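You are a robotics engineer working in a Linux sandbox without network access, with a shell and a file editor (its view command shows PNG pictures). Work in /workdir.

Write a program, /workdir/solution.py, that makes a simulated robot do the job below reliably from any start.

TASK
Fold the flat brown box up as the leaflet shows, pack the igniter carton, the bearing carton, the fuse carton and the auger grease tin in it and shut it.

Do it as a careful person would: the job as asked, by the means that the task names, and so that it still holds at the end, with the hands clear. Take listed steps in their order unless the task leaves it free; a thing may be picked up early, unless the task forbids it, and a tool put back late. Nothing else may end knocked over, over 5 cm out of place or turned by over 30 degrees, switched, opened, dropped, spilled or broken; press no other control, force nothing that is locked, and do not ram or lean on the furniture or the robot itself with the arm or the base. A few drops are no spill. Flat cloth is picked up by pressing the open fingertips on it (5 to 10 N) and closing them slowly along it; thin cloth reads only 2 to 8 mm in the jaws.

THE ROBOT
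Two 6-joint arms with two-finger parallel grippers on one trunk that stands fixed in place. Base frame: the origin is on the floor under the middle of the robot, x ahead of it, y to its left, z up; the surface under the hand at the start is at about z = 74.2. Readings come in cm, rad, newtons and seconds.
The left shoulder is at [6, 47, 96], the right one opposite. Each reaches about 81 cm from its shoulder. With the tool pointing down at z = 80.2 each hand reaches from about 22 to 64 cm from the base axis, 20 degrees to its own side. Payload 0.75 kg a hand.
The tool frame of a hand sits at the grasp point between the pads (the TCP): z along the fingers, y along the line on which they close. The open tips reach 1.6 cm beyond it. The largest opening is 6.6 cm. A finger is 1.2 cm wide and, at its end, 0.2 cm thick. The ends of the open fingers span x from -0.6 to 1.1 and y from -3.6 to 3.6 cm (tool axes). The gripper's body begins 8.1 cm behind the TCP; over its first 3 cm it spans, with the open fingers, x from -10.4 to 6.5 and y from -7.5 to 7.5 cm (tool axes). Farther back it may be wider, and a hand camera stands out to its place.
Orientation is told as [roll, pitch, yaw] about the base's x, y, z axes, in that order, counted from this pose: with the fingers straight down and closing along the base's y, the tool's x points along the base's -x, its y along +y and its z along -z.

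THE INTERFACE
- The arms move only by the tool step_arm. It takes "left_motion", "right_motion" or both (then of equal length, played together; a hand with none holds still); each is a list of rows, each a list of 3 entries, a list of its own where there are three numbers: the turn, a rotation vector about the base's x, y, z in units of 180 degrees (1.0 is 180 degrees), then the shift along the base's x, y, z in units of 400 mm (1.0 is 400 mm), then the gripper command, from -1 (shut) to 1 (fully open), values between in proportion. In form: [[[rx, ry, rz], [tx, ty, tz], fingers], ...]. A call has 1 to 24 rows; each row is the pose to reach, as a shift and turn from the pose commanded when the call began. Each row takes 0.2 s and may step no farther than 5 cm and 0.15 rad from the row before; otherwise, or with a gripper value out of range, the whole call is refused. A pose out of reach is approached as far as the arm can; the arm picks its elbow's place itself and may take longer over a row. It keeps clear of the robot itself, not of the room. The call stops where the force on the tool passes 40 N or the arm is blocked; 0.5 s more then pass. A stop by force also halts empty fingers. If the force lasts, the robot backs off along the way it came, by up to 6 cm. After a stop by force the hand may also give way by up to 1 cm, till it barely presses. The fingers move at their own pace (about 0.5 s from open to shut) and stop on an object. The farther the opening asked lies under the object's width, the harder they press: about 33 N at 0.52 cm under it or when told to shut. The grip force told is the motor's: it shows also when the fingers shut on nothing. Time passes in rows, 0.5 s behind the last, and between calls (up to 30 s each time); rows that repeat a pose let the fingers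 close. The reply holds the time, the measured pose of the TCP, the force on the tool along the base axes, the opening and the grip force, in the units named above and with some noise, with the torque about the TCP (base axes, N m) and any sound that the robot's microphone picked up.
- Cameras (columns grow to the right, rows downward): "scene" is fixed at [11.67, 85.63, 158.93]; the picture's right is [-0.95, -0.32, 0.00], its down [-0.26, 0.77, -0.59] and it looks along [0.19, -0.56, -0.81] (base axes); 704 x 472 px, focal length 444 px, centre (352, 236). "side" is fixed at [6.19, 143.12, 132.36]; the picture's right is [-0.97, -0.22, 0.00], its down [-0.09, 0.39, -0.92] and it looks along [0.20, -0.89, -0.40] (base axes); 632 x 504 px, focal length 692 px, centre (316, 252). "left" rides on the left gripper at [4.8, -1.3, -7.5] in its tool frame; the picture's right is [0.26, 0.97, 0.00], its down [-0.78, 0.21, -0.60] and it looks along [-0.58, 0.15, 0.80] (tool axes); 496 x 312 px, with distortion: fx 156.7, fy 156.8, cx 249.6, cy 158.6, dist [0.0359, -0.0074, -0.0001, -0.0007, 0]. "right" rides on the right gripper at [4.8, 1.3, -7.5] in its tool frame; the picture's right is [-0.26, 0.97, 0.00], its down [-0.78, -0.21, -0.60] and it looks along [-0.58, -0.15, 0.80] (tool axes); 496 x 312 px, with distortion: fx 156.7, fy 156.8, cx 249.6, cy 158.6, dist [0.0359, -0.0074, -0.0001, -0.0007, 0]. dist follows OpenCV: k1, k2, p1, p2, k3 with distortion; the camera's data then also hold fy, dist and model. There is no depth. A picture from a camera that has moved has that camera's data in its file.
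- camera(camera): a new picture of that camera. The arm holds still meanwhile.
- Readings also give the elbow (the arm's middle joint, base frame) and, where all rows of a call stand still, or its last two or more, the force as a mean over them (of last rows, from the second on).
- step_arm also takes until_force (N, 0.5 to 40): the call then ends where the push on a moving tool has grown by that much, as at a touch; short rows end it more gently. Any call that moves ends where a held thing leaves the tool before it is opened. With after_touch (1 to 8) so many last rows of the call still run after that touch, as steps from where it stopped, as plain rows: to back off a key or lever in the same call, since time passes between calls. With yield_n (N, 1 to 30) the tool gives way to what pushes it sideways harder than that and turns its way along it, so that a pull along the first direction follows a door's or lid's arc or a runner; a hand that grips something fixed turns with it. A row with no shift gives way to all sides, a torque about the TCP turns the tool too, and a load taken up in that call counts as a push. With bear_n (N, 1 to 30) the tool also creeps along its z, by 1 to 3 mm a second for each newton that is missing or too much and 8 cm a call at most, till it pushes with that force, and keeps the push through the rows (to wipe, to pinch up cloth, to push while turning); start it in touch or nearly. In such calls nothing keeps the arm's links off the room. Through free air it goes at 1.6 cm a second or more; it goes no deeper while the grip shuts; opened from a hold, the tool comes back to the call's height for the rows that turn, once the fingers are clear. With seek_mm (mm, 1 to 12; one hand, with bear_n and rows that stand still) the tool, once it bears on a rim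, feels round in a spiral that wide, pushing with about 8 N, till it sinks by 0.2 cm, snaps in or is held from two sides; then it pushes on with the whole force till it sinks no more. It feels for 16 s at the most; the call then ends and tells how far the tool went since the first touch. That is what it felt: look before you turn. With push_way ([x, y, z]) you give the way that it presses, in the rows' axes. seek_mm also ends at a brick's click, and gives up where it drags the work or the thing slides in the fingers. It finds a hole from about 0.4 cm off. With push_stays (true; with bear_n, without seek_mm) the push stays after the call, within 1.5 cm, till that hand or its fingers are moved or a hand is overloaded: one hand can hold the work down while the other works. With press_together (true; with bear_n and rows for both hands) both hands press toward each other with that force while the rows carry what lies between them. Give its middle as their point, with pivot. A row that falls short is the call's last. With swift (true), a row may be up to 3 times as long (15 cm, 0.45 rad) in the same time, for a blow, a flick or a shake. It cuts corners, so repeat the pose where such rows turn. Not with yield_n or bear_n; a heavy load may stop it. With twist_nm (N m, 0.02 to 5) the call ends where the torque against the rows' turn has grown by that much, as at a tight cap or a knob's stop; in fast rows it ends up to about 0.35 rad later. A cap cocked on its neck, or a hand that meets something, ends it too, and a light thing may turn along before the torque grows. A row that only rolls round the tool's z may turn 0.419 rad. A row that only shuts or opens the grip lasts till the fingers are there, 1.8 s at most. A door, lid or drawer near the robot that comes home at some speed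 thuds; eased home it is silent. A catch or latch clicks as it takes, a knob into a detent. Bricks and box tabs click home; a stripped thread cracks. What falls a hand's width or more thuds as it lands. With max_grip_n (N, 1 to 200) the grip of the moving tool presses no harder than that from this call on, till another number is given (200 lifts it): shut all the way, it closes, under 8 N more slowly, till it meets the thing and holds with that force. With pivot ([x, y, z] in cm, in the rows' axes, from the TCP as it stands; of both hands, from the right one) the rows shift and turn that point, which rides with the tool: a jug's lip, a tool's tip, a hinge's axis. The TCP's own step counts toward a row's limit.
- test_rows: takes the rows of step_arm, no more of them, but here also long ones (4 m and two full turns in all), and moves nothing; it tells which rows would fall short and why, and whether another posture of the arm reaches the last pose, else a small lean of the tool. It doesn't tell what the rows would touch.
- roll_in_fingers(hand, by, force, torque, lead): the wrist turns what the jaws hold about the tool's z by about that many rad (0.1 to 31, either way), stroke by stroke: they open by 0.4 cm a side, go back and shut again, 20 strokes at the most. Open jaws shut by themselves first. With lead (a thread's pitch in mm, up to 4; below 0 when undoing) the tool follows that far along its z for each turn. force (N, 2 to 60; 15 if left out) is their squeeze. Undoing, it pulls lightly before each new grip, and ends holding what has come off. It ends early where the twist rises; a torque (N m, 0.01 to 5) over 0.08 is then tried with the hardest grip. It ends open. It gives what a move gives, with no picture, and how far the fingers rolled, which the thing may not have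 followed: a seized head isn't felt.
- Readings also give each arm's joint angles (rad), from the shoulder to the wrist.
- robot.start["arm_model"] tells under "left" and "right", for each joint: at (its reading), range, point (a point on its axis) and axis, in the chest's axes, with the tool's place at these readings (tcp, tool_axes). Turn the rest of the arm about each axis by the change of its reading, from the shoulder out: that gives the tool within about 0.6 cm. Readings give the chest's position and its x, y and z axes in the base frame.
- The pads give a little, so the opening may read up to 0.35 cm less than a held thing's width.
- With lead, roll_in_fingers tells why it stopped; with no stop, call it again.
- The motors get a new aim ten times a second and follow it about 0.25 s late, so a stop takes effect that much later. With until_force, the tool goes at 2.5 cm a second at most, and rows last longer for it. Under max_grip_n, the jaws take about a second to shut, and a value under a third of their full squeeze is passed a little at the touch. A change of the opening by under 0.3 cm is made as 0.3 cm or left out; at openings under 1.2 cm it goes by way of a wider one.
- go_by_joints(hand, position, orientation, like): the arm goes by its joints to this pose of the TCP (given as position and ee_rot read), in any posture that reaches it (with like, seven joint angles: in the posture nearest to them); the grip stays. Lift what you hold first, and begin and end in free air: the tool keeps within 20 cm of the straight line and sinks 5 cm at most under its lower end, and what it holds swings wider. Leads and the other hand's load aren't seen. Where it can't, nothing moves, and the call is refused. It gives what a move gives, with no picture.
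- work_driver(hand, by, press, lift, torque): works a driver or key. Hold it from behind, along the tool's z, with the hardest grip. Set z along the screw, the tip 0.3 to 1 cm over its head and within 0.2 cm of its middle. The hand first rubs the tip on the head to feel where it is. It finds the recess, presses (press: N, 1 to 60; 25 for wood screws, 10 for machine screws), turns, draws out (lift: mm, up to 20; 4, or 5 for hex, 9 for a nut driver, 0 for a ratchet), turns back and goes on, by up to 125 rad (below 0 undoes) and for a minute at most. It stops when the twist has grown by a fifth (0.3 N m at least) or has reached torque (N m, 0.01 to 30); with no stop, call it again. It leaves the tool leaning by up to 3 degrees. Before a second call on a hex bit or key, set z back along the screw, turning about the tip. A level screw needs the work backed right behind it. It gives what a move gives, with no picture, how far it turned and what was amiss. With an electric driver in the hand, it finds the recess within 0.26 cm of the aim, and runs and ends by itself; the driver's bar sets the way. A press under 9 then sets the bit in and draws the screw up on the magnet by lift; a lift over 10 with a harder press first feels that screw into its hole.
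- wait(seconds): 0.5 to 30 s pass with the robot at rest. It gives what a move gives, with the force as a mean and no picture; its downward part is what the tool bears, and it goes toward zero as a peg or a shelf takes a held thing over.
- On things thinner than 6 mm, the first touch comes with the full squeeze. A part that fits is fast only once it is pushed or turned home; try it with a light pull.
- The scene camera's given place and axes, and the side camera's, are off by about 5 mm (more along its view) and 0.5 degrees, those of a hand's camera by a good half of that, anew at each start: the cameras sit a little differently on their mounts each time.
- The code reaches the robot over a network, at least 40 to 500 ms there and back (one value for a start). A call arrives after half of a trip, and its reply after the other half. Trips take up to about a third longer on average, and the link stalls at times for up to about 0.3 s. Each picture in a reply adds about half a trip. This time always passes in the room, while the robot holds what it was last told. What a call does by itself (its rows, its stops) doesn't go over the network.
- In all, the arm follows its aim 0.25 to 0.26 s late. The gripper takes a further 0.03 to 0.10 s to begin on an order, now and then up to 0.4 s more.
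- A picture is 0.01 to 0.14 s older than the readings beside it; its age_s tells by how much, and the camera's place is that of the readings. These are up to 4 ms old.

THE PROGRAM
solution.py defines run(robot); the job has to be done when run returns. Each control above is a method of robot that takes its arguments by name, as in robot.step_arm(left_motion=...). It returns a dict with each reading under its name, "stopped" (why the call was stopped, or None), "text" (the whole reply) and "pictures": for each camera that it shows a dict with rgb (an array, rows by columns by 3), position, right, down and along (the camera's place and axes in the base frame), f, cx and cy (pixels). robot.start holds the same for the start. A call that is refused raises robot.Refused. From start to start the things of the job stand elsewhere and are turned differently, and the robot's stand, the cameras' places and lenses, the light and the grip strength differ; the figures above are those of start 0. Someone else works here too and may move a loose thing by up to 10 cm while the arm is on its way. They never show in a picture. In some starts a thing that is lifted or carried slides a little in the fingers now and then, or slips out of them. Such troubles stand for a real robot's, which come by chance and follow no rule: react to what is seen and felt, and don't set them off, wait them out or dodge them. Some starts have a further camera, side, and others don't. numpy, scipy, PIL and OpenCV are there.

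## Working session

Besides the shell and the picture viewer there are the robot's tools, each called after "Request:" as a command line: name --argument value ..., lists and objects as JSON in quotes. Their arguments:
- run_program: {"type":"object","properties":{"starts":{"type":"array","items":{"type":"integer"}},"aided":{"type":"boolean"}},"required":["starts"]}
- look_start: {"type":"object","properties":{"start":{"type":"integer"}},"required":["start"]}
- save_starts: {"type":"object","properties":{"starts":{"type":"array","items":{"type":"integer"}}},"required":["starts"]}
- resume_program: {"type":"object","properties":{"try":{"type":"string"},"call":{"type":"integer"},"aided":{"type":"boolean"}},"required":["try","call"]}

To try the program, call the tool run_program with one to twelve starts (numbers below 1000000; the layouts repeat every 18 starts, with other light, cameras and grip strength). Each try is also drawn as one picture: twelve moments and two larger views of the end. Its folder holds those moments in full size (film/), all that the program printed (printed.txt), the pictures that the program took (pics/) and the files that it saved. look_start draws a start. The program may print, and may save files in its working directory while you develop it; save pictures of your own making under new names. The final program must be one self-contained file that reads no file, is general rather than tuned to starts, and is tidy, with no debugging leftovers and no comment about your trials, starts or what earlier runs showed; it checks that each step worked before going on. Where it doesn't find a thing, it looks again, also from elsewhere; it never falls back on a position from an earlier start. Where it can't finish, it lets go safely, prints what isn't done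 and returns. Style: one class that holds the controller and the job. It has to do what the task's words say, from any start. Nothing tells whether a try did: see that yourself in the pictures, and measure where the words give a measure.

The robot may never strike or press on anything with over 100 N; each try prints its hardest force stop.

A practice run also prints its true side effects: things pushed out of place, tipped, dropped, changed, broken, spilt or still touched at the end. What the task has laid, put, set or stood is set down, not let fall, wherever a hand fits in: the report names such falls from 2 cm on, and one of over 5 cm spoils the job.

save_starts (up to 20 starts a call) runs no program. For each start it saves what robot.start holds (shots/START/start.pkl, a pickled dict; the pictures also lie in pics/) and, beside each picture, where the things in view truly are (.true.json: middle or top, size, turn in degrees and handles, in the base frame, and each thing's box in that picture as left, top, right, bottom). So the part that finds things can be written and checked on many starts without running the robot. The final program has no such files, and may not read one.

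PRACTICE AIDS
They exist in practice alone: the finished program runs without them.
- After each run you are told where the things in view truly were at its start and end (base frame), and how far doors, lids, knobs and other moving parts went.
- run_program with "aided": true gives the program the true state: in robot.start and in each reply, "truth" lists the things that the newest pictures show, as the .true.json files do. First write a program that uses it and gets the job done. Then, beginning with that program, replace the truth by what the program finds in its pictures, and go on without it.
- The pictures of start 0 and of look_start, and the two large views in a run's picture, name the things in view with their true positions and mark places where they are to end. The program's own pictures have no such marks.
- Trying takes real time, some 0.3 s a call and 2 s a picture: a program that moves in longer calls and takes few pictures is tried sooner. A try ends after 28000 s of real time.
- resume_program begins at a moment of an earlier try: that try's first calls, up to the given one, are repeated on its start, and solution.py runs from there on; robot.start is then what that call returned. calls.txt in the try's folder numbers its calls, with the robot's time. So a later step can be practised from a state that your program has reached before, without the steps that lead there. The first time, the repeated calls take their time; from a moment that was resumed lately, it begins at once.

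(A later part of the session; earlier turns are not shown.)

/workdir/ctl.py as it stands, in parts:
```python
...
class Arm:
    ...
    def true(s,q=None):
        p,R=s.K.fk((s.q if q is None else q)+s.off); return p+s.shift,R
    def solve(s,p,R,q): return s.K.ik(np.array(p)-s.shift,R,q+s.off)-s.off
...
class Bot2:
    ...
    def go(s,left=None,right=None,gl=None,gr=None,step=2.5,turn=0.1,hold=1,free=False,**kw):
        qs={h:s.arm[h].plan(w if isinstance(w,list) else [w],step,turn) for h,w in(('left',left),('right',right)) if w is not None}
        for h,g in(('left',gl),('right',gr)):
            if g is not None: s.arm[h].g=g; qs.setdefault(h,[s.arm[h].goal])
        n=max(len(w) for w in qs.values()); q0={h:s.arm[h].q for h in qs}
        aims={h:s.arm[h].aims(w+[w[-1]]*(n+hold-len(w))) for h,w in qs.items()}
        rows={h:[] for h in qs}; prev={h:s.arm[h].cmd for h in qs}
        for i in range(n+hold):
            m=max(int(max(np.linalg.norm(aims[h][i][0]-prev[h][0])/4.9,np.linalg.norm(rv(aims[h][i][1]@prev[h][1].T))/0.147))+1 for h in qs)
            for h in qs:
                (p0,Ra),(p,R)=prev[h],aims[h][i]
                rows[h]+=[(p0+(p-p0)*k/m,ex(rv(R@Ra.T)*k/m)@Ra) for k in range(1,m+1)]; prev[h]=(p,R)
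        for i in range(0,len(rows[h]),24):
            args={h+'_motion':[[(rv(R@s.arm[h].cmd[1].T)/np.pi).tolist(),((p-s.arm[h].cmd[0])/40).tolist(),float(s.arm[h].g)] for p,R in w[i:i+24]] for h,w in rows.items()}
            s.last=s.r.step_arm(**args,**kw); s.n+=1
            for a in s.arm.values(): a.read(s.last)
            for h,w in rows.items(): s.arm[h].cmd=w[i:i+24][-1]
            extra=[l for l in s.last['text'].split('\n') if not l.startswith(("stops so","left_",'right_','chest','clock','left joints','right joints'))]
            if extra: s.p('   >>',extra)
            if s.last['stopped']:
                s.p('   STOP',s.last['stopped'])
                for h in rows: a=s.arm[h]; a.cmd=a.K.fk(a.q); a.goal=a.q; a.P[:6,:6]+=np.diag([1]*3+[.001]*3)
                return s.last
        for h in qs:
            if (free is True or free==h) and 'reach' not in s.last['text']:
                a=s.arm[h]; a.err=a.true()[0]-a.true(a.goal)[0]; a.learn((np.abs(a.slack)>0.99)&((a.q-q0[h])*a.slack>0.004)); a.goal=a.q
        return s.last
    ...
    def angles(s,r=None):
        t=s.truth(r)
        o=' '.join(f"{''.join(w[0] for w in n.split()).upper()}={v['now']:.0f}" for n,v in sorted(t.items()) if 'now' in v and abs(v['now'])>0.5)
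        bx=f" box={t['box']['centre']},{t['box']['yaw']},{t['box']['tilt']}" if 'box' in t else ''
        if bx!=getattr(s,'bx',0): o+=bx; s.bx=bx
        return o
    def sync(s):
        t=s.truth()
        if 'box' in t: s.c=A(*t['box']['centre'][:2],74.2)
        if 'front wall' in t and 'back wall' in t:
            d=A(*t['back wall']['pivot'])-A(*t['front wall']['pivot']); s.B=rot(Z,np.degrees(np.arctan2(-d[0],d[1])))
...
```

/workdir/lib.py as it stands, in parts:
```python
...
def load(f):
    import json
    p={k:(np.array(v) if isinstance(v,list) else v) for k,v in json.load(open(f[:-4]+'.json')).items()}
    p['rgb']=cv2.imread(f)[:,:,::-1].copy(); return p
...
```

```bash
cd /workdir && cat $(ls -d runs/* | tail -1)/log.txt | cut -c1-170
```

```text
#6 drag l tip=[-1.58  5.45  4.93] e=[-0.1 -0.2 -0.2] F=[-0. -0. -2.] w=0.0  box=[32.7, 7.3, 74.3],3.0,0
#12 lift l tip=[8.98 6.12 0.36] e=[-0.1  0.1  0.1] F=[ 8. -6. 10.] w=5.88 RS=9
#15 A open r tip=[ 9.49 -4.86  0.22] e=[-0.2 -0.4 -0.3] F=[4. 4. 8.] w=4.54 RS=9 box=[31.9, 7.0, 74.3],4.0,0
#17 35 r tip=[ 8.9  -4.73  0.48] e=[-0.3 -0.3 -0.3] F=[ 2.  6. 10.] w=4.45 RS=44 box=[31.8, 7.0, 74.3],3.0,0
#17 held 60 r tip=[ 8.9  -4.73  0.48] e=[-0.3 -0.3 -0.3] F=[ 2.  6. 10.] w=4.45 RS=44 box=[31.7, 7.0, 74.3],2.0,0
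#18 open r tip=[ 8.5  -5.04  0.45] e=[-0.3 -0.6 -0.1] F=[-5. -4.  7.] w=6.55 RS=23 box=[31.6, 7.1, 74.3],2.0,0
#23 grip l tip=[10.72  6.01  0.61] e=[0.5 0.1 0.5] F=[ 6. -4.  9.] w=3.7 RS=20 box=[31.6, 7.1, 74.4],2.0,0
#24 10 l tip=[9.88 6.25 0.97] e=[0.6 0.3 0.7] F=[10. -4. 13.] w=3.26 RS=40 box=[30.8, 7.1, 74.3],3.0,0
   !! joints left [ 53.  37. 101. -46.  34. 185.]
   >> ['left hand out of reach, approached as far as the arm can: row 6 (row 6: joint 6 at its end (1 is at the shoulder); short by 0.4 cm and 0.07 rad)']
#25 28 l tip=[9.68 6.18 1.19] e=[0.8 0.2 0.8] F=[ 5. -2. 16.] w=3.26 RS=54
   !! joints left [ 60.  39. 107. -82.  40. 224.]
   >> ['left hand out of reach, approached as far as the arm can: row 1 (row 1: joint 6 at its end (1 is at the shoulder); short by 0.2 cm and 0.052 rad)']
#26 45 l tip=[9.68 6.22 1.17] e=[1.5 0.3 0.7] F=[ 6. -2. 16.] w=3.26 RS=54
   !! joints left [ 59.  38. 107. -81.  39. 221.]
   !! joints left [ 52.  37.  99. -45.  34. 183.]
#29 rel l tip=[10.44  5.32  4.06] e=[ 1.8 -0.6  1.5] F=[-0.  0. -2.] w=5.75 RS=27 box=[30.2, 7.1, 74.4],3.0,0
#32 grip l tip=[8.98 7.85 1.53] e=[-1.1  1.7  1. ] F=[ 1. -1.  1.] w=3.58 RS=27 box=[28.9, 7.1, 74.4],4.0,0
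#33 10 l tip=[7.41 7.68 1.74] e=[-2.2  1.5  1.1] F=[ 6. -4.  6.] w=1.62 RS=51 box=[25.8, 8.3, 74.3],-2.0,0
   !! joints left [ 56.  36. 104. -49.  34. 191.]
#34 28 l tip=[5.09 7.24 1.49] e=[-3.9  1.1  1. ] F=[ 3. -1.  6.] w=0.46 RS=89 box=[24.3, 8.5, 74.3],-6.0,0
   !! joints left [ 63.  39. 110. -83.  41. 229.]
#35 45 l tip=[4.65 7.39 0.81] e=[-3.9  1.3  0.8] F=[10. -6. 16.] w=0.24 RS=111 box=[24.2, 8.6, 74.4],-5.0,0
   !! joints left [ 62.  38. 109. -82.  41. 227.]
   !! joints left [ 53.  36. 101. -36.  35. 177.]
#38 rel l tip=[7.09 7.45 3.33] e=[-1.7  1.3  1.5] F=[-0.  0. -3.] w=2.74 RS=54 box=[25.3, 9.2, 74.4],-4.0,0
   >> ['stopped in row 4 (left hand): the force on the tool passed its limit at 58 N (the readings are from after the stop); the commanded pose is now the measured one']
   STOP stopped in row 4 (left hand): the force on the tool passed its limit at 58 N (the readings are from after the stop); the commanded pose is now the measured one
#41 grip l tip=[10.21  6.11  2.77] e=[-1.   0.3  2.8] F=[ 1. -3.  1.] w=0.77 RS=74 box=[24.7, 9.3, 74.3],-6.0,0
#42 10 l tip=[7.59 6.35 3.64] e=[-1.8  0.7  3.2] F=[10.  0. -1.] w=0.24 BW=1 RS=105 box=[23.9, 9.3, 74.6],-4.0,4
   !! joints left [ 60.  31. 115. -58.  29. 199.]
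   >> ['left hand out of reach, approached as far as the arm can: row 4 (row 4: joint 6 at its end (1 is at the shoulder); short by 0.4 cm and 0.017 rad)']
#43 28 l tip=[6.01 6.77 3.35] e=[-2.6  1.2  3.1] F=[18.  6. -1.] w=0.5 BW=-1 FW=1 RS=120 box=[23.6, 9.7, 74.5],-2.0,4
   !! joints left [ 67.  35. 120. -93.  40. 239.]
   >> ['left hand out of reach, approached as far as the arm can: row 1 (row 1: joint 6 at its end (1 is at the shoulder); short by 0.8 cm and 0.017 rad)']
#44 45 l tip=[5.74 6.75 3.27] e=[-2.5  1.2  3.2] F=[17.  6. -1.] w=0.62 BW=-1 FW=1 RS=123 box=[23.5, 9.7, 74.5],-2.0,4
   !! joints left [ 66.  34. 119. -92.  39. 236.]
   !! joints left [ 56.  32. 110. -40.  30. 178.]
#47 rel l tip=[11.47  2.96  8.99] e=[ 2.3 -2.9  7.5] F=[-1.  1. -2.] w=3.12 LFE=1 RS=67 box=[23.8, 9.3, 74.4],-3.0,5
#50 grip l tip=[9.88 6.05 0.3 ] e=[-0.3  0.1  0.2] F=[ 3. -3.  3.] w=1.16 RS=68 box=[23.9, 9.4, 74.4],-3.0,0
#51 10 l tip=[9.22 6.91 0.89] e=[-0.1  1.1  0.5] F=[20.  5. -1.] w=0.22 BW=2 RS=93 box=[23.4, 10.0, 74.7],-1.0,3
   !! joints left [ 62.  31. 117. -59.  29. 203.]
   >> ['stopped in row 7 (left hand): the arm was blocked; the commanded pose is now the measured one']
   STOP stopped in row 7 (left hand): the arm was blocked; the commanded pose is now the measured one
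#52 28 l tip=[8.35 8.42 0.45] e=[ 2.6 -2.5  7.5] F=[1. 1. 0.] w=0.22 RS=102 box=[23.0, 11.1, 74.4],2.0,1
   !! joints left [ 70.  35. 122. -91.  41. 241.]
   >> ["left hand out of reach, approached as far as the arm can: row 3 (row 3: the arm would meet the robot's body; short by 1.1 cm and 0.017 rad)"]
#53 45 l tip=[3.29 8.57 2.35] e=[-4.8  3.3  2.4] F=[ 6. -0. -1.] w=0.32 LS=96 RS=86 box=[18.7, 11.5, 72.9],3.0,21
   !! joints left [ 68.  34. 121. -90.  41. 238.]
   !! joints left [ 58.  30. 113. -42.  30. 183.]
#56 rel l tip=[9.15 6.59 7.82] e=[0.3 1.1 6.1] F=[ 0. -0. -3.] w=2.81 LFE=1 RS=58 box=[24.5, 11.3, 75.0],14.0,24
   >> ['heard: thud']
   >> ["right hand out of reach, approached as far as the arm can: row 10 (row 10: the arm would meet the robot's body; short by 2.4 cm and 0.017 rad)"]
```

```bash
cd /workdir && python3 - <<'EOF'
import pickle,numpy as np
np.set_printoptions(precision=2,suppress=True)
st=pickle.load(open('shots/4/start.pkl','rb'))
for h in('left','right'):
    m=st['arm_model'][h]; print(h,np.degrees(m['range']).round(0).tolist()); print(np.array(m['point']).tolist(),np.array(m['axis']).round(2).tolist(),np.degrees(m['at']).round(0))
print([k for k in st]); 
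import json
print(json.load(open('shots/4/pics/000_scene.true.json')).__class__)
d=json.load(open('shots/4/pics/000_scene.true.json')); d=d if isinstance(d,list) else d['things']
for t in d[:9]: print(t)
EOF
cat vis0.py cal0.py
```

```text
left [[-175.0, 175.0], [-104.0, 70.0], [0.0, 0.0], [2.0, 178.0], [-175.0, 175.0], [-105.0, 126.0], [-175.0, 175.0]]
[[6.0, 47.0, -4.8], [6.0, 47.0, 0.0], [6.0, 47.0, 0.0], [17.62, 30.79, 23.19], [29.17, 14.68, 25.8], [34.95, 6.62, 27.11], [34.84, 6.74, 16.63]] [[0.0, 0.0, -1.0], [0.81, 0.58, 0.0], [0.0, 0.0, 0.0], [0.81, 0.58, 0.0], [-0.58, 0.81, -0.13], [0.81, 0.58, -0.0], [0.01, -0.01, 1.0]] [54. 29.  0. 53.  0. 98. 54.]
right [[-175.0, 175.0], [-104.0, 70.0], [0.0, 0.0], [2.0, 178.0], [-175.0, 175.0], [-105.0, 126.0], [-175.0, 175.0]]
[[6.0, -47.0, -4.81], [6.0, -47.0, 0.0], [6.0, -47.0, 0.0], [9.47, -44.81, 30.31], [26.39, -34.16, 30.09], [34.85, -28.83, 29.98], [34.75, -28.86, 19.51]] [[0.0, 0.0, 1.0], [-0.53, 0.85, 0.0], [0.0, 0.0, 0.0], [-0.53, 0.85, 0.0], [0.85, 0.53, -0.01], [-0.53, 0.85, 0.0], [-0.01, -0.0, -1.0]] [32. -4.  0. 94.  0. 90. 32.]
['stopped', 'text', 'clock', 'left_position', 'left_ee_rot', 'left_ft_force', 'left_torque', 'left_grip_width', 'left_grip_force', 'left_joint angles', 'left_elbow', 'right_position', 'right_ee_rot', 'right_ft_force', 'right_torque', 'right_grip_width', 'right_grip_force', 'right_joint angles', 'right_elbow', 'chest position', 'chest axes', 'pictures', 'arm_model']
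<class 'dict'>
{'name': 'flat brown box', 'centre': [36.3, 9.4, 74.3], 'size': [20.3, 18.3, 0.3], 'yaw': 3.0, 'tilt': 0, 'foot_top_z': [74.2, 74.5], 'box': [284, 200, 371, 277]}
{'name': 'igniter carton', 'centre': [39.6, -16.9, 75.3], 'size': [11.0, 3.2, 2.2], 'yaw': -72.0, 'tilt': 0, 'foot_top_z': [74.2, 76.4], 'box': [369, 289, 405, 326]}
{'name': 'flat brown box inside', 'top': [36.3, 9.5, 74.5], 'size': [17.6, 14.6], 'yaw': 3.0}
{'name': 'bearing carton', 'centre': [51.0, -24.7, 75.2], 'size': [4.6, 4.6, 2.0], 'yaw': 140.0, 'tilt': 0, 'foot_top_z': [74.2, 76.2], 'box': [428, 303, 449, 325]}
{'name': 'fuse carton', 'centre': [36.7, -28.7, 75.2], 'size': [6.2, 3.8, 2.0], 'yaw': -78.0, 'tilt': 0, 'foot_top_z': [74.2, 76.2], 'box': [382, 335, 410, 364]}
{'name': 'auger grease tin', 'centre': [53.1, -12.3, 75.3], 'size': [4.8, 4.8, 2.1], 'yaw': -42.0, 'tilt': 0, 'foot_top_z': [74.2, 76.3], 'box': [413, 264, 432, 283]}
{'name': 'flat brown box front wall', 'centre': [37.0, -2.2, 74.3], 'moves': 'turns', 'axis': [-1.0, -0.06, 0.0], 'pivot': [36.9, 0.2, 74.3], 'now': -0.0, 'shut_open': [90.0, 0.0], 'box': [313, 260, 356, 292]}
{'name': 'flat brown box left side', 'centre': [23.7, 8.6, 74.3], 'moves': 'turns', 'axis': [-0.06, 1.0, 0.0], 'pivot': [26.2, 8.8, 74.3], 'now': 0.0, 'shut_open': [90.0, 0.0], 'box': [268, 229, 313, 284]}
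{'name': 'flat brown box wall top', 'centre': [37.2, -5.0, 74.3], 'moves': 'turns', 'axis': [-1.0, -0.06, 0.0], 'pivot': [37.2, -4.7, 74.3], 'now': -0.0, 'shut_open': [90.0, 0.0], 'box': [323, 278, 349, 292]}
from lib import *
from scipy.optimize import least_squares
from scipy.ndimage import map_coordinates
HALF=[(0,-19.3),(3.8,-19.3),(4.1,-19.6),(7.0,-19.6),(7.3,-19.3),(9.5,-19.3),(9.8,-14.75),None,(10.45,-14.7),(13.9,-14.7),(14.93,-13.0),(14.93,-8.8),(15.08,-8.8),(15.08,8.8),(14.93,8.8),(14.93,13),(13.9,14.4),(10.45,14.4),None,(11.0,15.2),(12.5,16.9),(13.8,19.3),(13.8,29.1),(9.9,30.6),None,(9.1,31.4),(8.1,35.4),(0,35.4)]
def samples(half=HALF,step=0.5):
    P=[];N=[]
    for a,b in zip(half[:-1],half[1:]):
        if a is None or b is None: continue
        a=A(*a);b=A(*b); L=np.linalg.norm(b-a)
        if L<0.8: continue
        t=(b-a)/L
        for s in np.linspace(0.25,L-0.25,int(L/step)+1):
            for m in(1,-1): P.append([m*(a+t*s)[0],(a+t*s)[1],0.3]); N.append([m*t[1],-t[0],0])
    return np.array(P),np.array(N)
def moved(p,x):
    Q=cv2.Rodrigues(np.array(x[3:6],float))[0]; o=dict(p); o['position']=p['position']+x[:3]
    for k in('right','down','along'): o[k]=Q@p[k]
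    return o
def fit(p,P,N,prior=(1.5,0.06),x=None,ranges=(22,14,8,4,3)):
    im=cv2.GaussianBlur(p['rgb'].astype('f4'),(0,0),0.7); sc=im[...,0]-im[...,2]*0.5; tan=(im[...,0]-im[...,2])/(im.sum(2)+30); dark=im.max(2)
    H,Wd=sc.shape; x=np.zeros(6) if x is None else x
    for r in ranges:
        c=moved(p,x); uv=proj(c,P); T=np.cross(Z,N); tg=proj(c,P+0.1*T)-uv; tg/=np.linalg.norm(tg,axis=1)[:,None]; n=np.c_[tg[:,1],-tg[:,0]]; n*=np.sign(((proj(c,P+0.1*N)-uv)*n).sum(1))[:,None]
        s=np.arange(-r-4,r+4.1,0.5); pts=uv[:,None]+s[None,:,None]*n[:,None]
        g=lambda I: map_coordinates(I,[pts[...,1]-.5,pts[...,0]-.5],order=1,cval=np.nan)
        a,t,dk=g(sc),g(tan),g(dark)
        gr=a[:,7:-9]-a[:,9:-7]; good=(t[:,4:-12]>0.07)&(t[:,16:]<0.0)&(dk[:,16:]>35)&(dk[:,4:-12]>60)
        gr=np.where(good&np.isfinite(gr),gr,0); i=gr.argmax(1); k=np.arange(len(i)); ok=(gr[k,i]>8)&((P-c['position'])@c['along']>2)&(i>0)&(i<gr.shape[1]-1)
        i=np.clip(i,1,gr.shape[1]-2); l,m,rr=gr[k,i-1],gr[k,i],gr[k,i+1]; off=np.where((l>0)&(rr>0),0.25*(l-rr)/(l-2*m+rr-1e-6),0)
        tgt=uv+(s[8:-8][i]+off)[:,None]*n
        f=lambda x: np.r_[((proj(moved(p,x),P[ok])-tgt[ok])*n[ok]).sum(1),x[:3]/prior[0],x[3:]/prior[1]]
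        o=least_squares(f,x,loss='cauchy',f_scale=max(0.5,r/5)); x=o.x
    e=o.fun[:-6]
    return x,ok.sum(),np.median(np.abs(e)),np.sqrt(np.diag(np.linalg.inv(o.jac.T@o.jac)))*0.5
if __name__=='__main__':
    st,data=pickle.load(open('runs/005_start4/data.pkl','rb'))
    c=A(36.32,9.42,74.2); B=rot(Z,3.45); P,N=samples(); P=c+P@B.T; N=N@B.T
    out=[]; S=24; u,v=np.meshgrid(np.arange(-17,17,1/S),np.arange(37,-21,-1/S)); Wp=c+np.stack([u,v,0*u+0.3],-1)@B.T; acc=np.zeros(u.shape+(3,)); wt=np.zeros(u.shape)+1e-12
    for h,cmd,r,p in data:
        if p is None: continue
        x,n,e,sd=fit(p,P,N); R=Rot.from_euler('xyz',r[h+'_ee_rot']).as_matrix()@R0; t=np.array(r[h+'_position'])+1.6*R[:,2]
        Q=cv2.Rodrigues(x[3:])[0]; dt=p['position']+x[:3]+Q@(t-p['position'])-t
        if len(out)%3==0: print(h[0],n,round(e,2),'tip',dt,'rot',np.degrees(x[3:]).round(1),'sd',sd[:3].max().round(2),np.degrees(sd[3:].max()).round(1),'q',np.degrees(r[h+'_joint angles']).round(0)[[0,1,3,4,5,6]])
        out.append((h,r,p,x,n,e,sd))
        if e<0.5 and n>60:
            m=moved(p,x); m['cx']-=.5; m['cy']-=.5; im=warp(m,Wp).astype(float); d=Wp-m['position']; w=(d@m['along']>1)*(cv2.erode(im.max(2),np.ones((15,15)))>25)*(15/np.linalg.norm(d,axis=2))**8
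            acc+=im*w[...,None]; wt+=w
    pickle.dump(out,open('fits.pkl','wb'))
    im=(acc/wt[...,None]).astype('u1')
    for a,b in zip(HALF[:-1],HALF[1:]):
        if a and b: cv2.line(im,(int((a[0]+17)*S),int((37-a[1])*S)),(int((b[0]+17)*S),int((37-b[1])*S)),(255,0,0))
    cv2.imwrite('pics/a.png',np.rot90(im)[:,:,::-1])
from vis0 import *
exec(open('sysid.py').read().split('pan=[]')[0].split("'rb'))")[1])
st,data=pickle.load(open('runs/005_start4/data.pkl','rb')); F=pickle.load(open('fits.pkl','rb'))
for h in('left','right'):
    K=Kin(st['arm_model'][h]); alld=[d for d in data if d[0]==h]
    qa=np.array([np.array(d[2][h+'_joint angles'])[K.k] for d in alld]); S=[];s=np.zeros(6)
    for i in range(len(qa)):
        s=np.clip(s+(qa[i]-qa[i-1])/0.004,-1,1) if i else s
        S.append(s)
    S=[s for s,d in zip(S,alld) if d[3] is not None]
    D=[f+(s,) for f,s in zip([f for f in F if f[0]==h],S) if f[4]>40 and f[5]<0.3]
    q=np.array([np.array(d[1][h+'_joint angles'])[K.k] for d in D]); G=np.array([grav(K,a) for a in q])
    def res(x,use,full=False):
        o=[]
        for d,a,g in zip(D,q,G):
            p=d[2]; C=np.column_stack([p['right'],p['down'],p['along']]); P,R=K.fk(a); mp=R.T@(p['position']-P); mR=R.T@C
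            P2,R2=K.fk(a+np.radians(x[:6]+x[12:18]*g*('g' in use)+x[18:24]*d[7]*('b' in use)+x[27:33]*np.tanh(g/0.03)*('s' in use)))
            cp=P2+R2@(mp+x[6:9])+x[24:27]*('o' in use); cR=R2@cv2.Rodrigues(np.radians(x[9:12]))[0]@mR
            m=moved(p,d[3]); Cm=np.column_stack([m['right'],m['down'],m['along']])
            e=np.r_[cp-m['position'],cv2.Rodrigues(cR@Cm.T)[0].ravel()]
            o.append(np.r_[e[:3],np.degrees(e[3:])] if full else e/(d[6]+[.05,.05,.05,.002,.002,.002]))
        return np.array(o) if full else np.r_[np.ravel(o),x/np.r_[[4]*6,[.4]*3,[1]*3,[1,.3,.5,3,3,3],[1]*6,[1]*3,[1]*6]]
    for use in('','o','og','ogb','ogbs'):
        x=least_squares(res,np.zeros(33),args=(use,),loss='soft_l1').x; r=res(x,use,True)
        print(h,use,len(D),'med',np.median(np.abs(r),0)*1.48,'\n   off',x[:6],'mount',x[6:12],'\n   g',x[12:18],'back',x[18:24],'base',x[24:27],'sg',x[27:])
```

```bash
cd /workdir && cat > core.py <<'EOF'
from types import SimpleNamespace

import cv2
import numpy as np

HANDS = ('left', 'right')
X, Y, Z = np.eye(3)
JOINTS = [0, 1, 3, 4, 5, 6]
STIFFNESS = np.array([180., 280, 280, 60, 110, 20])
OPEN = 6.6


def vec(*a):
    return np.array(a, float)


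def unit(v):
    return np.asarray(v, float) / np.linalg.norm(v)


def turn(rotvec):
    return cv2.Rodrigues(np.asarray(rotvec, float))[0]


def rotvec(R):
    return cv2.Rodrigues(R)[0].ravel()


def rot(axis, degrees):
    return turn(unit(axis) * np.radians(degrees))


def cs(degrees):
    return np.cos(np.radians(degrees)), np.sin(np.radians(degrees))


def tool(yaw, lean_y=0, lean_x=0):
    """Fingers down and turned by yaw, then swung to point toward +y, then toward +x."""
    return rot(Y, -lean_x) @ rot(X, lean_y) @ rot(Z, yaw) @ np.diag([-1., 1, -1])


class Core:
    def __init__(self, robot):
        self.robot = robot
        self.reply = robot.start
        self.arms = {h: self.new_arm(h) for h in HANDS}
        self.origin, self.axes = vec(35, 10, 74.2), np.eye(3)

    def log(self, *a):
        pass

    # ---------------------------------------------------------------- arm model
    def new_arm(self, hand):
        model = self.robot.start['arm_model'][hand]
        chest = np.array(self.robot.start['chest position'])
        u, _, vt = np.linalg.svd(np.array(model['tool_axes']).T)
        arm = SimpleNamespace(
            hand=hand, zero=np.array(model['at'])[JOINTS], limits=np.array(model['range'])[JOINTS],
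            points=np.array(model['point'])[JOINTS] + chest, axes=np.array([unit(model['axis'][j]) for j in JOINTS]),
            tcp=np.array(model['tcp']) + chest, tool=u @ vt, offset=np.zeros(6), shift=np.zeros(3),
            slack=np.zeros(6), bias=np.zeros(6), push=np.zeros(3), touch=np.zeros(3), grip=OPEN,
            doubt=np.diag(np.r_[[.5] * 3, [.02] * 3, np.radians([.15, .5, .4, .2, .2, .2])] ** 2))
        self.read(arm)
        p, R = self.forward(arm, arm.q)[:2]
        arm.aim, arm.goal = (p + Z, R), arm.q
        return arm

    def read(self, arm):
        arm.q = np.array(self.reply[arm.hand + '_joint angles'])[JOINTS]
        arm.force = np.array(self.reply[arm.hand + '_ft_force'])
        arm.width = self.reply[arm.hand + '_grip_width']

    def forward(self, arm, q):
        """Tool position, tool axes and Jacobian at these joint angles."""
        R, t, axes, points = np.eye(3), np.zeros(3), [], []
        for axis, point, angle in zip(arm.axes, arm.points, q - arm.zero):
            axes.append(R @ axis)
            points.append(R @ point + t)
            Q = turn(axis * angle)
            t, R = t + R @ (point - Q @ point), R @ Q
        p = R @ arm.tcp + t
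        return p, R @ arm.tool, np.vstack([np.cross(axes, p - np.array(points)).T, np.array(axes).T])

    def inverse(self, arm, p, R, q):
        """Joint angles near q for a tool pose, and what is left of the error in cm."""
        weight = vec(1, 1, 1, 20, 20, 20)
        for _ in range(80):
            P, Q, J = self.forward(arm, q)
            error = weight * np.r_[p - P, rotvec(R @ Q.T)]
            if np.abs(error).max() < 2e-3:
                break
            J = J * weight[:, None]
            step = np.linalg.solve(J.T @ J + 0.05 * np.eye(6), J.T @ error)
            q = q + step * min(1, 0.3 / np.abs(step).max())
        return q, np.abs(error).max()

    def true_pose(self, arm, q=None):
        p, R, _ = self.forward(arm, (arm.q if q is None else q) + arm.offset)
        return p + arm.shift, R

    def joints_for(self, arm, p, R, near=None):
        """Motor angles that put the real tool at a pose, or None where that is out of reach."""
        if near is None:
            wrist = p - 20 * R[:, 2] - arm.points[1]
            seed = vec(np.arctan2(wrist[1], wrist[0]) * np.sign(arm.axes[0, 2]), 0.5, 1.2, 0, 1.4, 0)
            twist = self.forward(arm, seed)[1].T @ R
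            seed[5] = np.arctan2(twist[1, 0], twist[0, 0]) * np.sign(arm.axes[5] @ arm.tool[:, 2])
        else:
            seed = near + arm.offset
        q, error = self.inverse(arm, p - arm.shift, R, seed)
        q = q - arm.offset
        if near is None:
            q[5] = (q[5] + np.pi) % (2 * np.pi) - np.pi
        inside = np.all((q > arm.limits[:, 0] + 0.03) & (q < arm.limits[:, 1] - 0.03))
        self.last_q = q
        return q if inside and error < 0.05 and q[2] > 0.3 and q[4] > 0.12 else None

    def lag(self, arm, q):
        """How far the motors' aim has to lead the joints, for gravity and friction."""
        p, R, _ = self.forward(arm, q)
        out = [np.hypot(*(p - back * R[:, 2] - arm.points[1])[:2]) for back in (20, 11)]
        load = 2.75 * np.sin(q[1] + 0.197) + 0.043 * out[0] + 0.093 * out[1]
        friction = vec(.15, .13 * load, .48, .18, .22, .17)
        return arm.bias + np.radians(vec(0, -.15 * load, -.3, 0, .1, 0) + arm.slack * friction)

    def learn(self, arm, moved):
        """Kalman update of the commanded pose and the joints' sag from a stop in free air."""
        aimed = self.inverse(arm, *arm.aim, arm.q)[0]
        _, R, J = self.forward(arm, aimed)
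        J[3:] = R.T @ J[3:]
        H = np.hstack([-np.linalg.inv(J), np.eye(6)])
        noise = np.radians([.1, .25, .25, .2, .2, .2]) * np.where(moved, 1, [2, 6, 3, 2, 2, 2])
        P = arm.doubt + np.diag(np.r_[[.02] * 3, [.0005] * 3, np.radians([.05, .15, .15, .1, .1, .1])] ** 2)
        gain = P @ H.T @ np.linalg.inv(H @ P @ H.T + np.diag(noise ** 2))
        change = gain @ (aimed - arm.q - self.lag(arm, arm.q))
        arm.doubt = (np.eye(12) - gain @ H) @ P
        arm.aim = (arm.aim[0] + change[:3], arm.aim[1] @ turn(change[3:6]))
        arm.bias = arm.bias + change[6:]

    # ---------------------------------------------------------------- moving
    def spot(self, point, R, side=None, width=0., grip=None, push=(0, 0, 0)):
        """A waypoint in the box's frame: the lowest corner of a fingertip at point.

        side names the finger by the direction in which it lies; push is the force it shall exert."""
        y = 0 if side is None else np.sign(R[:, 1] @ side) * width / 2
        touch = vec(-0.6 * np.clip(R[2, 0] * 10, -1, 1), y, 1.6)
        R = self.axes @ R
        return SimpleNamespace(p=self.origin + self.axes @ vec(*point) - R @ touch, R=R, touch=touch, grip=grip,
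                               push=self.axes @ vec(*push), q=None)

    def here(self, hand, shift=(0, 0, 0), grip=None):
        """A waypoint at the hand's present goal, shifted along the base axes, with no push."""
        arm = self.arms[hand]
        p, R = self.true_pose(arm, arm.goal)
        return SimpleNamespace(p=p + shift, R=R, touch=arm.touch, grip=grip, push=np.zeros(3), q=None)

    def plan(self, ways, step, swing):
        """Joint angles, grip, push and contact point of each hand for each row."""
        rows = {h: [] for h in ways}
        state = {h: (self.arms[h].goal, self.arms[h].grip, self.arms[h].push, self.arms[h].touch) for h in ways}
        for i in range(max(map(len, ways.values()))):
            ends = {h: way[min(i, len(way) - 1)] for h, way in ways.items()}
            starts = {h: self.true_pose(self.arms[h], state[h][0]) for h in ways}
            count = 1
            for h, end in ends.items():
                angle = np.linalg.norm(rotvec(end.R @ starts[h][1].T))
                if end.q is not None:
                    angle = max(angle, np.abs(end.q - state[h][0]).max())
                count = max(count, int(max(np.linalg.norm(end.p - starts[h][0]) / step, angle / swing)) + 1)
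            for h, end in ends.items():
                (q0, grip, push, touch), (p, R) = state[h], starts[h]
                q, w = q0, rotvec(end.R @ R.T)
                for f in np.arange(1, count + 1) / count:
                    if end.q is not None:
                        q = q0 + f * (end.q - q0)
                    else:
                        Q = turn(w * f) @ R
                        tip = (1 - f) * (p + R @ end.touch) + f * (end.p + end.R @ end.touch)
                        q = self.joints_for(self.arms[h], tip - Q @ end.touch, Q, q)
                    if q is None:
                        raise RuntimeError(f'the {h} hand cannot reach {end.p.round(1)} {np.degrees(self.last_q).round()}')
                    rows[h].append((q, grip if end.grip is None else end.grip, push + f * (end.push - push), end.touch))
                state[h] = rows[h][-1]
        return rows

    def aim_for(self, arm, q, grip, push, touch):
        arm.slack = np.clip(arm.slack + (q - arm.goal) / 0.002, -1, 1)
        arm.goal, arm.grip, arm.push, arm.touch = q, grip, push, touch
        _, R, J = self.forward(arm, q + arm.offset)
        torque = J.T @ np.r_[push, np.cross(R @ touch, push)] / 100
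        return self.forward(arm, q + self.lag(arm, q) + torque / STIFFNESS)[:2] + (grip,)

    def move(self, left=None, right=None, step=3., swing=0.12, dwell=1, free=(), **options):
        """Play waypoints on one or both hands. Hands named in free end in free air. False where stopped."""
        ways = {h: w if isinstance(w, list) else [w] for h, w in zip(HANDS, (left, right)) if w is not None}
        plan = self.plan(ways, step, swing)
        arms = [self.arms[h] for h in ways]
        before = [arm.q for arm in arms]
        aims = [[self.aim_for(arm, *row) for row in plan[arm.hand] + plan[arm.hand][-1:] * dwell] for arm in arms]
        rows, last = [], [arm.aim for arm in arms]
        for row in zip(*aims):
            gaps = [(b[0] - a[0], rotvec(b[1] @ a[1].T)) for a, b in zip(last, row)]
            count = 1 + int(max(max(np.linalg.norm(d) / 4.9, np.linalg.norm(w) / 0.147) for d, w in gaps))
            for f in np.arange(1, count + 1) / count:
                rows.append([(a[0] + f * d, turn(f * w) @ a[1], b[2]) for a, b, (d, w) in zip(last, row, gaps)])
            last = row
        for first in range(0, len(rows), 24):
            batch = rows[first:first + 24]
            motions = {arm.hand + '_motion': [[(rotvec(R @ arm.aim[1].T) / np.pi).tolist(), ((p - arm.aim[0]) / 40).tolist(),
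                                               float(np.clip(grip / 3.3 - 1, -1, 1))] for p, R, grip in column]
                       for arm, column in zip(arms, zip(*batch))}
            self.call('step_arm', **motions, **options)
            for arm, (p, R, _) in zip(arms, batch[-1]):
                arm.aim = (p, R)
            if self.reply['stopped'] or 'out of reach' in self.reply['text']:
                for arm in arms:
                    arm.aim, arm.goal, arm.push = self.forward(arm, arm.q)[:2], arm.q, np.zeros(3)
                    arm.doubt[:6, :6] += np.diag([1.] * 3 + [.001] * 3)
                return False
        for arm, q in zip(arms, before):
            arm.error = self.true_pose(arm)[0] - self.true_pose(arm, arm.goal)[0]
            if arm.hand in free:
                self.learn(arm, (np.abs(arm.slack) > 0.99) & ((arm.q - q) * arm.slack > 0.004))
                arm.goal = arm.q
        return True

    def call(self, name, **arguments):
        self.reply = getattr(self.robot, name)(**arguments)
        for arm in self.arms.values():
            self.read(arm)
        return self.reply

    def raised(self, way, rise, grip=None):
        return SimpleNamespace(**{**vars(way), 'p': way.p + rise * Z, 'push': np.zeros(3), 'grip': grip, 'q': None})

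    def travel(self, left=None, right=None, height=9., **options):
        """Rise till the fingertips are height over the table, swing over and sink to the waypoints."""
        ways = {}
        for hand, way in zip(HANDS, (left, right)):
            if way is not None:
                now, level = self.here(hand), self.origin[2] + height + 1.6
                over = self.raised(way, max(0, level - way.p[2]), way.grip)
                over.q = self.joints_for(self.arms[hand], over.p, over.R)
                if over.q is None:
                    raise RuntimeError(f'the {hand} hand cannot reach {over.p.round(1)} {np.degrees(self.last_q).round()}')
                ways[hand] = [self.raised(now, max(0, level - now.p[2])), over, way]
        return self.move(**ways, step=4, free=list(ways), **options)

    def approach(self, left=None, right=None, gaps=(4, 1.5, 0.5), height=9., **options):
        """Come to just over the waypoints, in stages that each correct the aim."""
        ways = {h: w for h, w in zip(HANDS, (left, right)) if w is not None}
        done = self.travel(**{h: self.raised(w, gaps[0], w.grip) for h, w in ways.items()}, height=height, **options)
        for gap in gaps[1:]:
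            done = done and self.move(**{h: self.raised(w, gap) for h, w in ways.items()}, free=list(ways))
        return done
EOF
cat > dev.py <<'EOF'
import pickle,time,traceback
from core import *
np.set_printoptions(precision=2,suppress=True,linewidth=200)
CAL4={'left':([-1.26,-0.71,0.93,1.8,-1.01,-4.62],[-0.49,-0.13,-0.09]),'right':([1.64,0.18,0.12,-4.77,-0.06,2.65],[-0.02,0.3,-0.37])}
class DevMix:
    strict=True
    def dev(s,resume=None):
        s.out=open('log.txt','w'); s.n=0; s.seen={}; s.shown={}; s.t0=time.time()
        if resume:
            s.__dict__.update(pickle.load(open('/workdir/runs/%s/state_%d.pkl'%resume,'rb')))
        s.note(s.reply); return s
    def save(s,tag=''):
        pickle.dump({k:v for k,v in s.__dict__.items() if k not in('robot','out','reply','t0','shown')},open('state_%d.pkl'%s.n,'wb')); s.log('== saved',s.n,tag,'clock',s.reply['clock'],'real',round(time.time()-s.t0))
    def log(s,*a): print(*a,file=s.out,flush=True)
    def note(s,r):
        for t in r.get('truth',[]): s.seen[t['name'].replace('flat brown box ','').replace('flat brown box','box')]=t
    def call(s,name,**k):
        r=super().call(name,**k); s.n+=1; s.note(r)
        extra=[l for l in r['text'].split('\n') if l and not l.startswith(("stops so","left_",'right_','chest','clock','left joints','right joints','picture','camera'))]
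        if extra and name!='camera': s.log('   >>',s.n,' | '.join(extra)[:200])
        if s.strict and (r['stopped'] or 'out of reach' in r['text']): raise RuntimeError('stopped')
        return r
    def ang(s,n): return s.seen.get(n,{}).get('now',0)
    def changes(s):
        o=[]
        for n,t in sorted(s.seen.items()):
            if 'now' in t:
                k=''.join(w[0] for w in n.split()).upper(); v=round(t['now'])
                if s.shown.get(k,0)!=v: o.append(f'{k}={v}'); s.shown[k]=v
        t=s.seen.get('box')
        if t:
            v=(*t['centre'],t['yaw'],t['tilt']); p=s.shown.get('box')
            if p is None or np.abs(np.subtract(v,p)).max()>0.25: o.append('box=%g,%g,%g/%g/%g'%v); s.shown['box']=v
        return ' '.join(o)
    def show(s,h,tag=''):
        a=s.arms[h]; p,R=s.true_pose(a); t=s.axes.T@(p+R@a.touch-s.origin)
        s.log(f"#{s.n} {tag} {h[0]} tip={t.round(1)} e={np.round(s.axes.T@getattr(a,'error',0*t),1)} F={(s.axes.T@a.force).round(0)} w={a.width}",s.changes())
    def sync(s):
        T={t['name'].replace('flat brown box ','').replace('flat brown box','box'):t for t in s.reply['truth']}
        if 'box' not in T: s.call('camera',camera='scene'); s.call('camera',camera='side'); T=s.seen
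        s.origin=vec(*T['box']['centre'][:2],74.2); yaw=T['box']['yaw']
        for n,f in(('front wall',lambda a:np.arctan2(-a[1],-a[0])),('back wall',lambda a:np.arctan2(a[1],a[0]))):
            if n in T:
                y=np.degrees(f(T[n]['axis']))
                if abs(y-yaw)<1: yaw=(y+yaw)/2
                break
        s.axes=rot(Z,yaw)
    def cal4(s):
        for h,(o,sh) in CAL4.items(): s.arms[h].offset=np.radians(o); s.arms[h].shift=vec(*sh)
    def stages(s,*fs):
        try:
            for f in fs:
                s.log('--',getattr(f,'__name__','')); f(); s.save()
        except Exception: s.log(traceback.format_exc(limit=-4)); s.show('left'); s.show('right')
EOF
cat > job.py <<'EOF'
from dev import *
class Job(DevMix,Core):
    def drag(s,x,y,yaw):
        def hands(push,z=.3): return dict(left=s.spot((0,8,z),tool(-90,-25),grip=0,push=(0,0,-push)),right=s.spot((0,-8,z),tool(90,25),grip=0,push=(0,0,-push)))
        s.approach(**hands(0)); s.move(**hands(6))
        d=vec(x,y,74.2)-s.origin; s.origin=s.origin+d+unit(d)*1.0; s.axes=rot(Z,yaw); s.move(**hands(6),step=1); s.move(**hands(0,4)); s.sync(); s.show('left','drag')
    def start_side(s,m):
        n='right side' if m>0 else 'left side'; inward=vec(-m,0,0); lean=25 if m>0 else 22
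        def pa(t,w,z=.3,grip=None,P=0): return s.spot((m*9,6.5,z),tool(90,0,m*t),inward,w,grip,(0,0,-P))
        def pb(t,w,z=.3,grip=None,P=0): return s.spot((m*9,-5,z),tool(90,lean,m*t),inward,w,grip,(0,0,-P))
        for tr in range(3):
            s.approach(left=pa(-2.5,OPEN,grip=OPEN),right=pb(-1.5,OPEN,1.5,grip=OPEN))
            s.move(left=pa(-2.5,OPEN,P=20)); s.move(left=pa(-2.5,6.05,grip=0,P=20),max_grip_n=9,dwell=5); w=s.arms['left'].width
            s.move(left=pa(5,w,P=20),swing=0.05); s.show('left','lift')
            if s.ang(n)>4:
                s.move(right=pb(-1.5,OPEN,P=20)); s.move(right=pb(-1.5,5.9,grip=0,P=20),max_grip_n=14,dwell=5); w=s.arms['right'].width
                s.move(left=pa(5,OPEN,grip=OPEN,P=20),dwell=2); s.show('right','A open'); w=s.arms['right'].width
                if s.ang(n)>4: break
            s.move(left=pa(0,OPEN,3),right=pb(0,OPEN,3)); s.sync()
        else: raise RuntimeError('no lift')
        s.move(left=[pa(0,OPEN,.5),pa(0,OPEN,8),s.spot((0,14,10),tool(90))])
        s.move(right=pb(45,w,P=20),swing=0.06); s.show('right','45')
        s.move(right=pb(45,OPEN,grip=OPEN,P=8),dwell=2); s.move(right=[pb(0,OPEN,.5),pb(0,OPEN,8)]); s.sync(); s.show('right','rel')
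    def sweep_side(s,m,top=170):
        n='right side' if m>0 else 'left side'
        def hold(P): return s.spot((0,4,.3),tool(-90,-35,m*10),grip=0,push=(0,0,-P))
        def push(a,r=4.0,F=0):
            c,si=cs(a); return s.spot((m*(10.15+r*c+.35*si),-3,.15+r*si-.15*c),tool(90,22,-m*8),grip=0,push=(-m*F*si,0,F*c))
        a=s.ang(n); c,si=cs(a)
        first=s.spot((m*(10.15+4.93*c+1.4),-3,max(.6,4.93*si-1.3)),tool(90,22,-m*8),grip=0)
        s.approach(left=hold(0),right=first,max_grip_n=200); s.move(left=hold(20)); s.sync()
        s.move(right=[first,s.spot((m*(10.15+4.93*c+.5),-3,max(.6,4.93*si-1.3)),tool(90,22,-m*8))],step=.5); s.show('right','edge')
        a0=a+5
        for a in list(range(70,top,25))+[top]:
            s.move(right=[push(x,4.3,4) for x in np.linspace(a0,a,5)],step=.7); s.show('right',a); a0=a
        s.call('wait',seconds=3)
        s.move(right=[push(top,4.3),push(top-30,5),push(120,7),push(90,8)]); s.show('right','rel')
        s.move(left=s.here('left',(0,0,3))); s.sync()
    def platform(s):
        a=s.arms['right']; s.travel(right=s.spot((-2,-5,10),tool(90)))
        for yaw,lean in((90,0),(90,22),(-90,0)):
          for x in (27,26,25,24,23,22):
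            R=tool(yaw,lean); p=vec(x,0,74.5)-1.6*R[:,2]
            r=s.robot.test_rows(right_motion=[[(rotvec(R@a.aim[1].T)/np.pi).tolist(),((p+[0,0,8]-a.aim[0])/40).tolist(),1],[(rotvec(R@a.aim[1].T)/np.pi).tolist(),((p-a.aim[0])/40).tolist(),1]]); s.n+=1
            s.log(yaw,lean,x,r['text'][:200].replace('\n',' '))
EOF
cat > solution.py <<'EOF'
import sys; sys.path.insert(0,'/workdir')
from job import *
def run(robot):
    s=Job(robot).dev(); s.cal4(); s.sync()
    s.stages(lambda:s.drag(32.3,7,3),lambda:s.start_side(1),lambda:s.sweep_side(1),s.platform)
EOF
python3 - <<'EOF'
import pickle,sys
sys.path.insert(0,'/workdir')
from core import *
class R: start=pickle.load(open('/workdir/shots/4/start.pkl','rb'))
c=Core(R)
for h in HANDS:
  for yaw,ly,lx in((90,0,0),(-90,0,0),(0,0,0),(90,25,45),(-90,-35,10)):
    q=c.joints_for(c.arms[h],vec(36,0,76),tool(yaw,ly,lx)); print(h,yaw,ly,lx,q is not None,np.degrees(c.last_q).round())
print(tool(90,25,10)[:,2])
EOF
```

```text
left 90 0 0 True [ 57.  56.  57.   0.  67. 147.]
left -90 0 0 True [ 57.  56.  57.  -0.  67. -33.]
left 0 0 0 True [57. 56. 57.  0. 67. 57.]
left 90 25 45 False [  73.   71.   42.  -48.   87. -176.]
left -90 -35 10 True [ 53.  42.  96.  59.  16. -94.]
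right 90 0 0 True [ 57.  56.  57.  -0.  67. -33.]
right -90 0 0 True [ 57.  56.  57.   0.  67. 147.]
right 0 0 0 True [57. 56. 57.  0. 67. 57.]
right 90 25 45 True [  66.   44.  101. -112.   26.   69.]
right -90 -35 10 False [ 65.  86.   4. -23. 118. 154.]
[ 0.1573787   0.42261826 -0.89253894]
```

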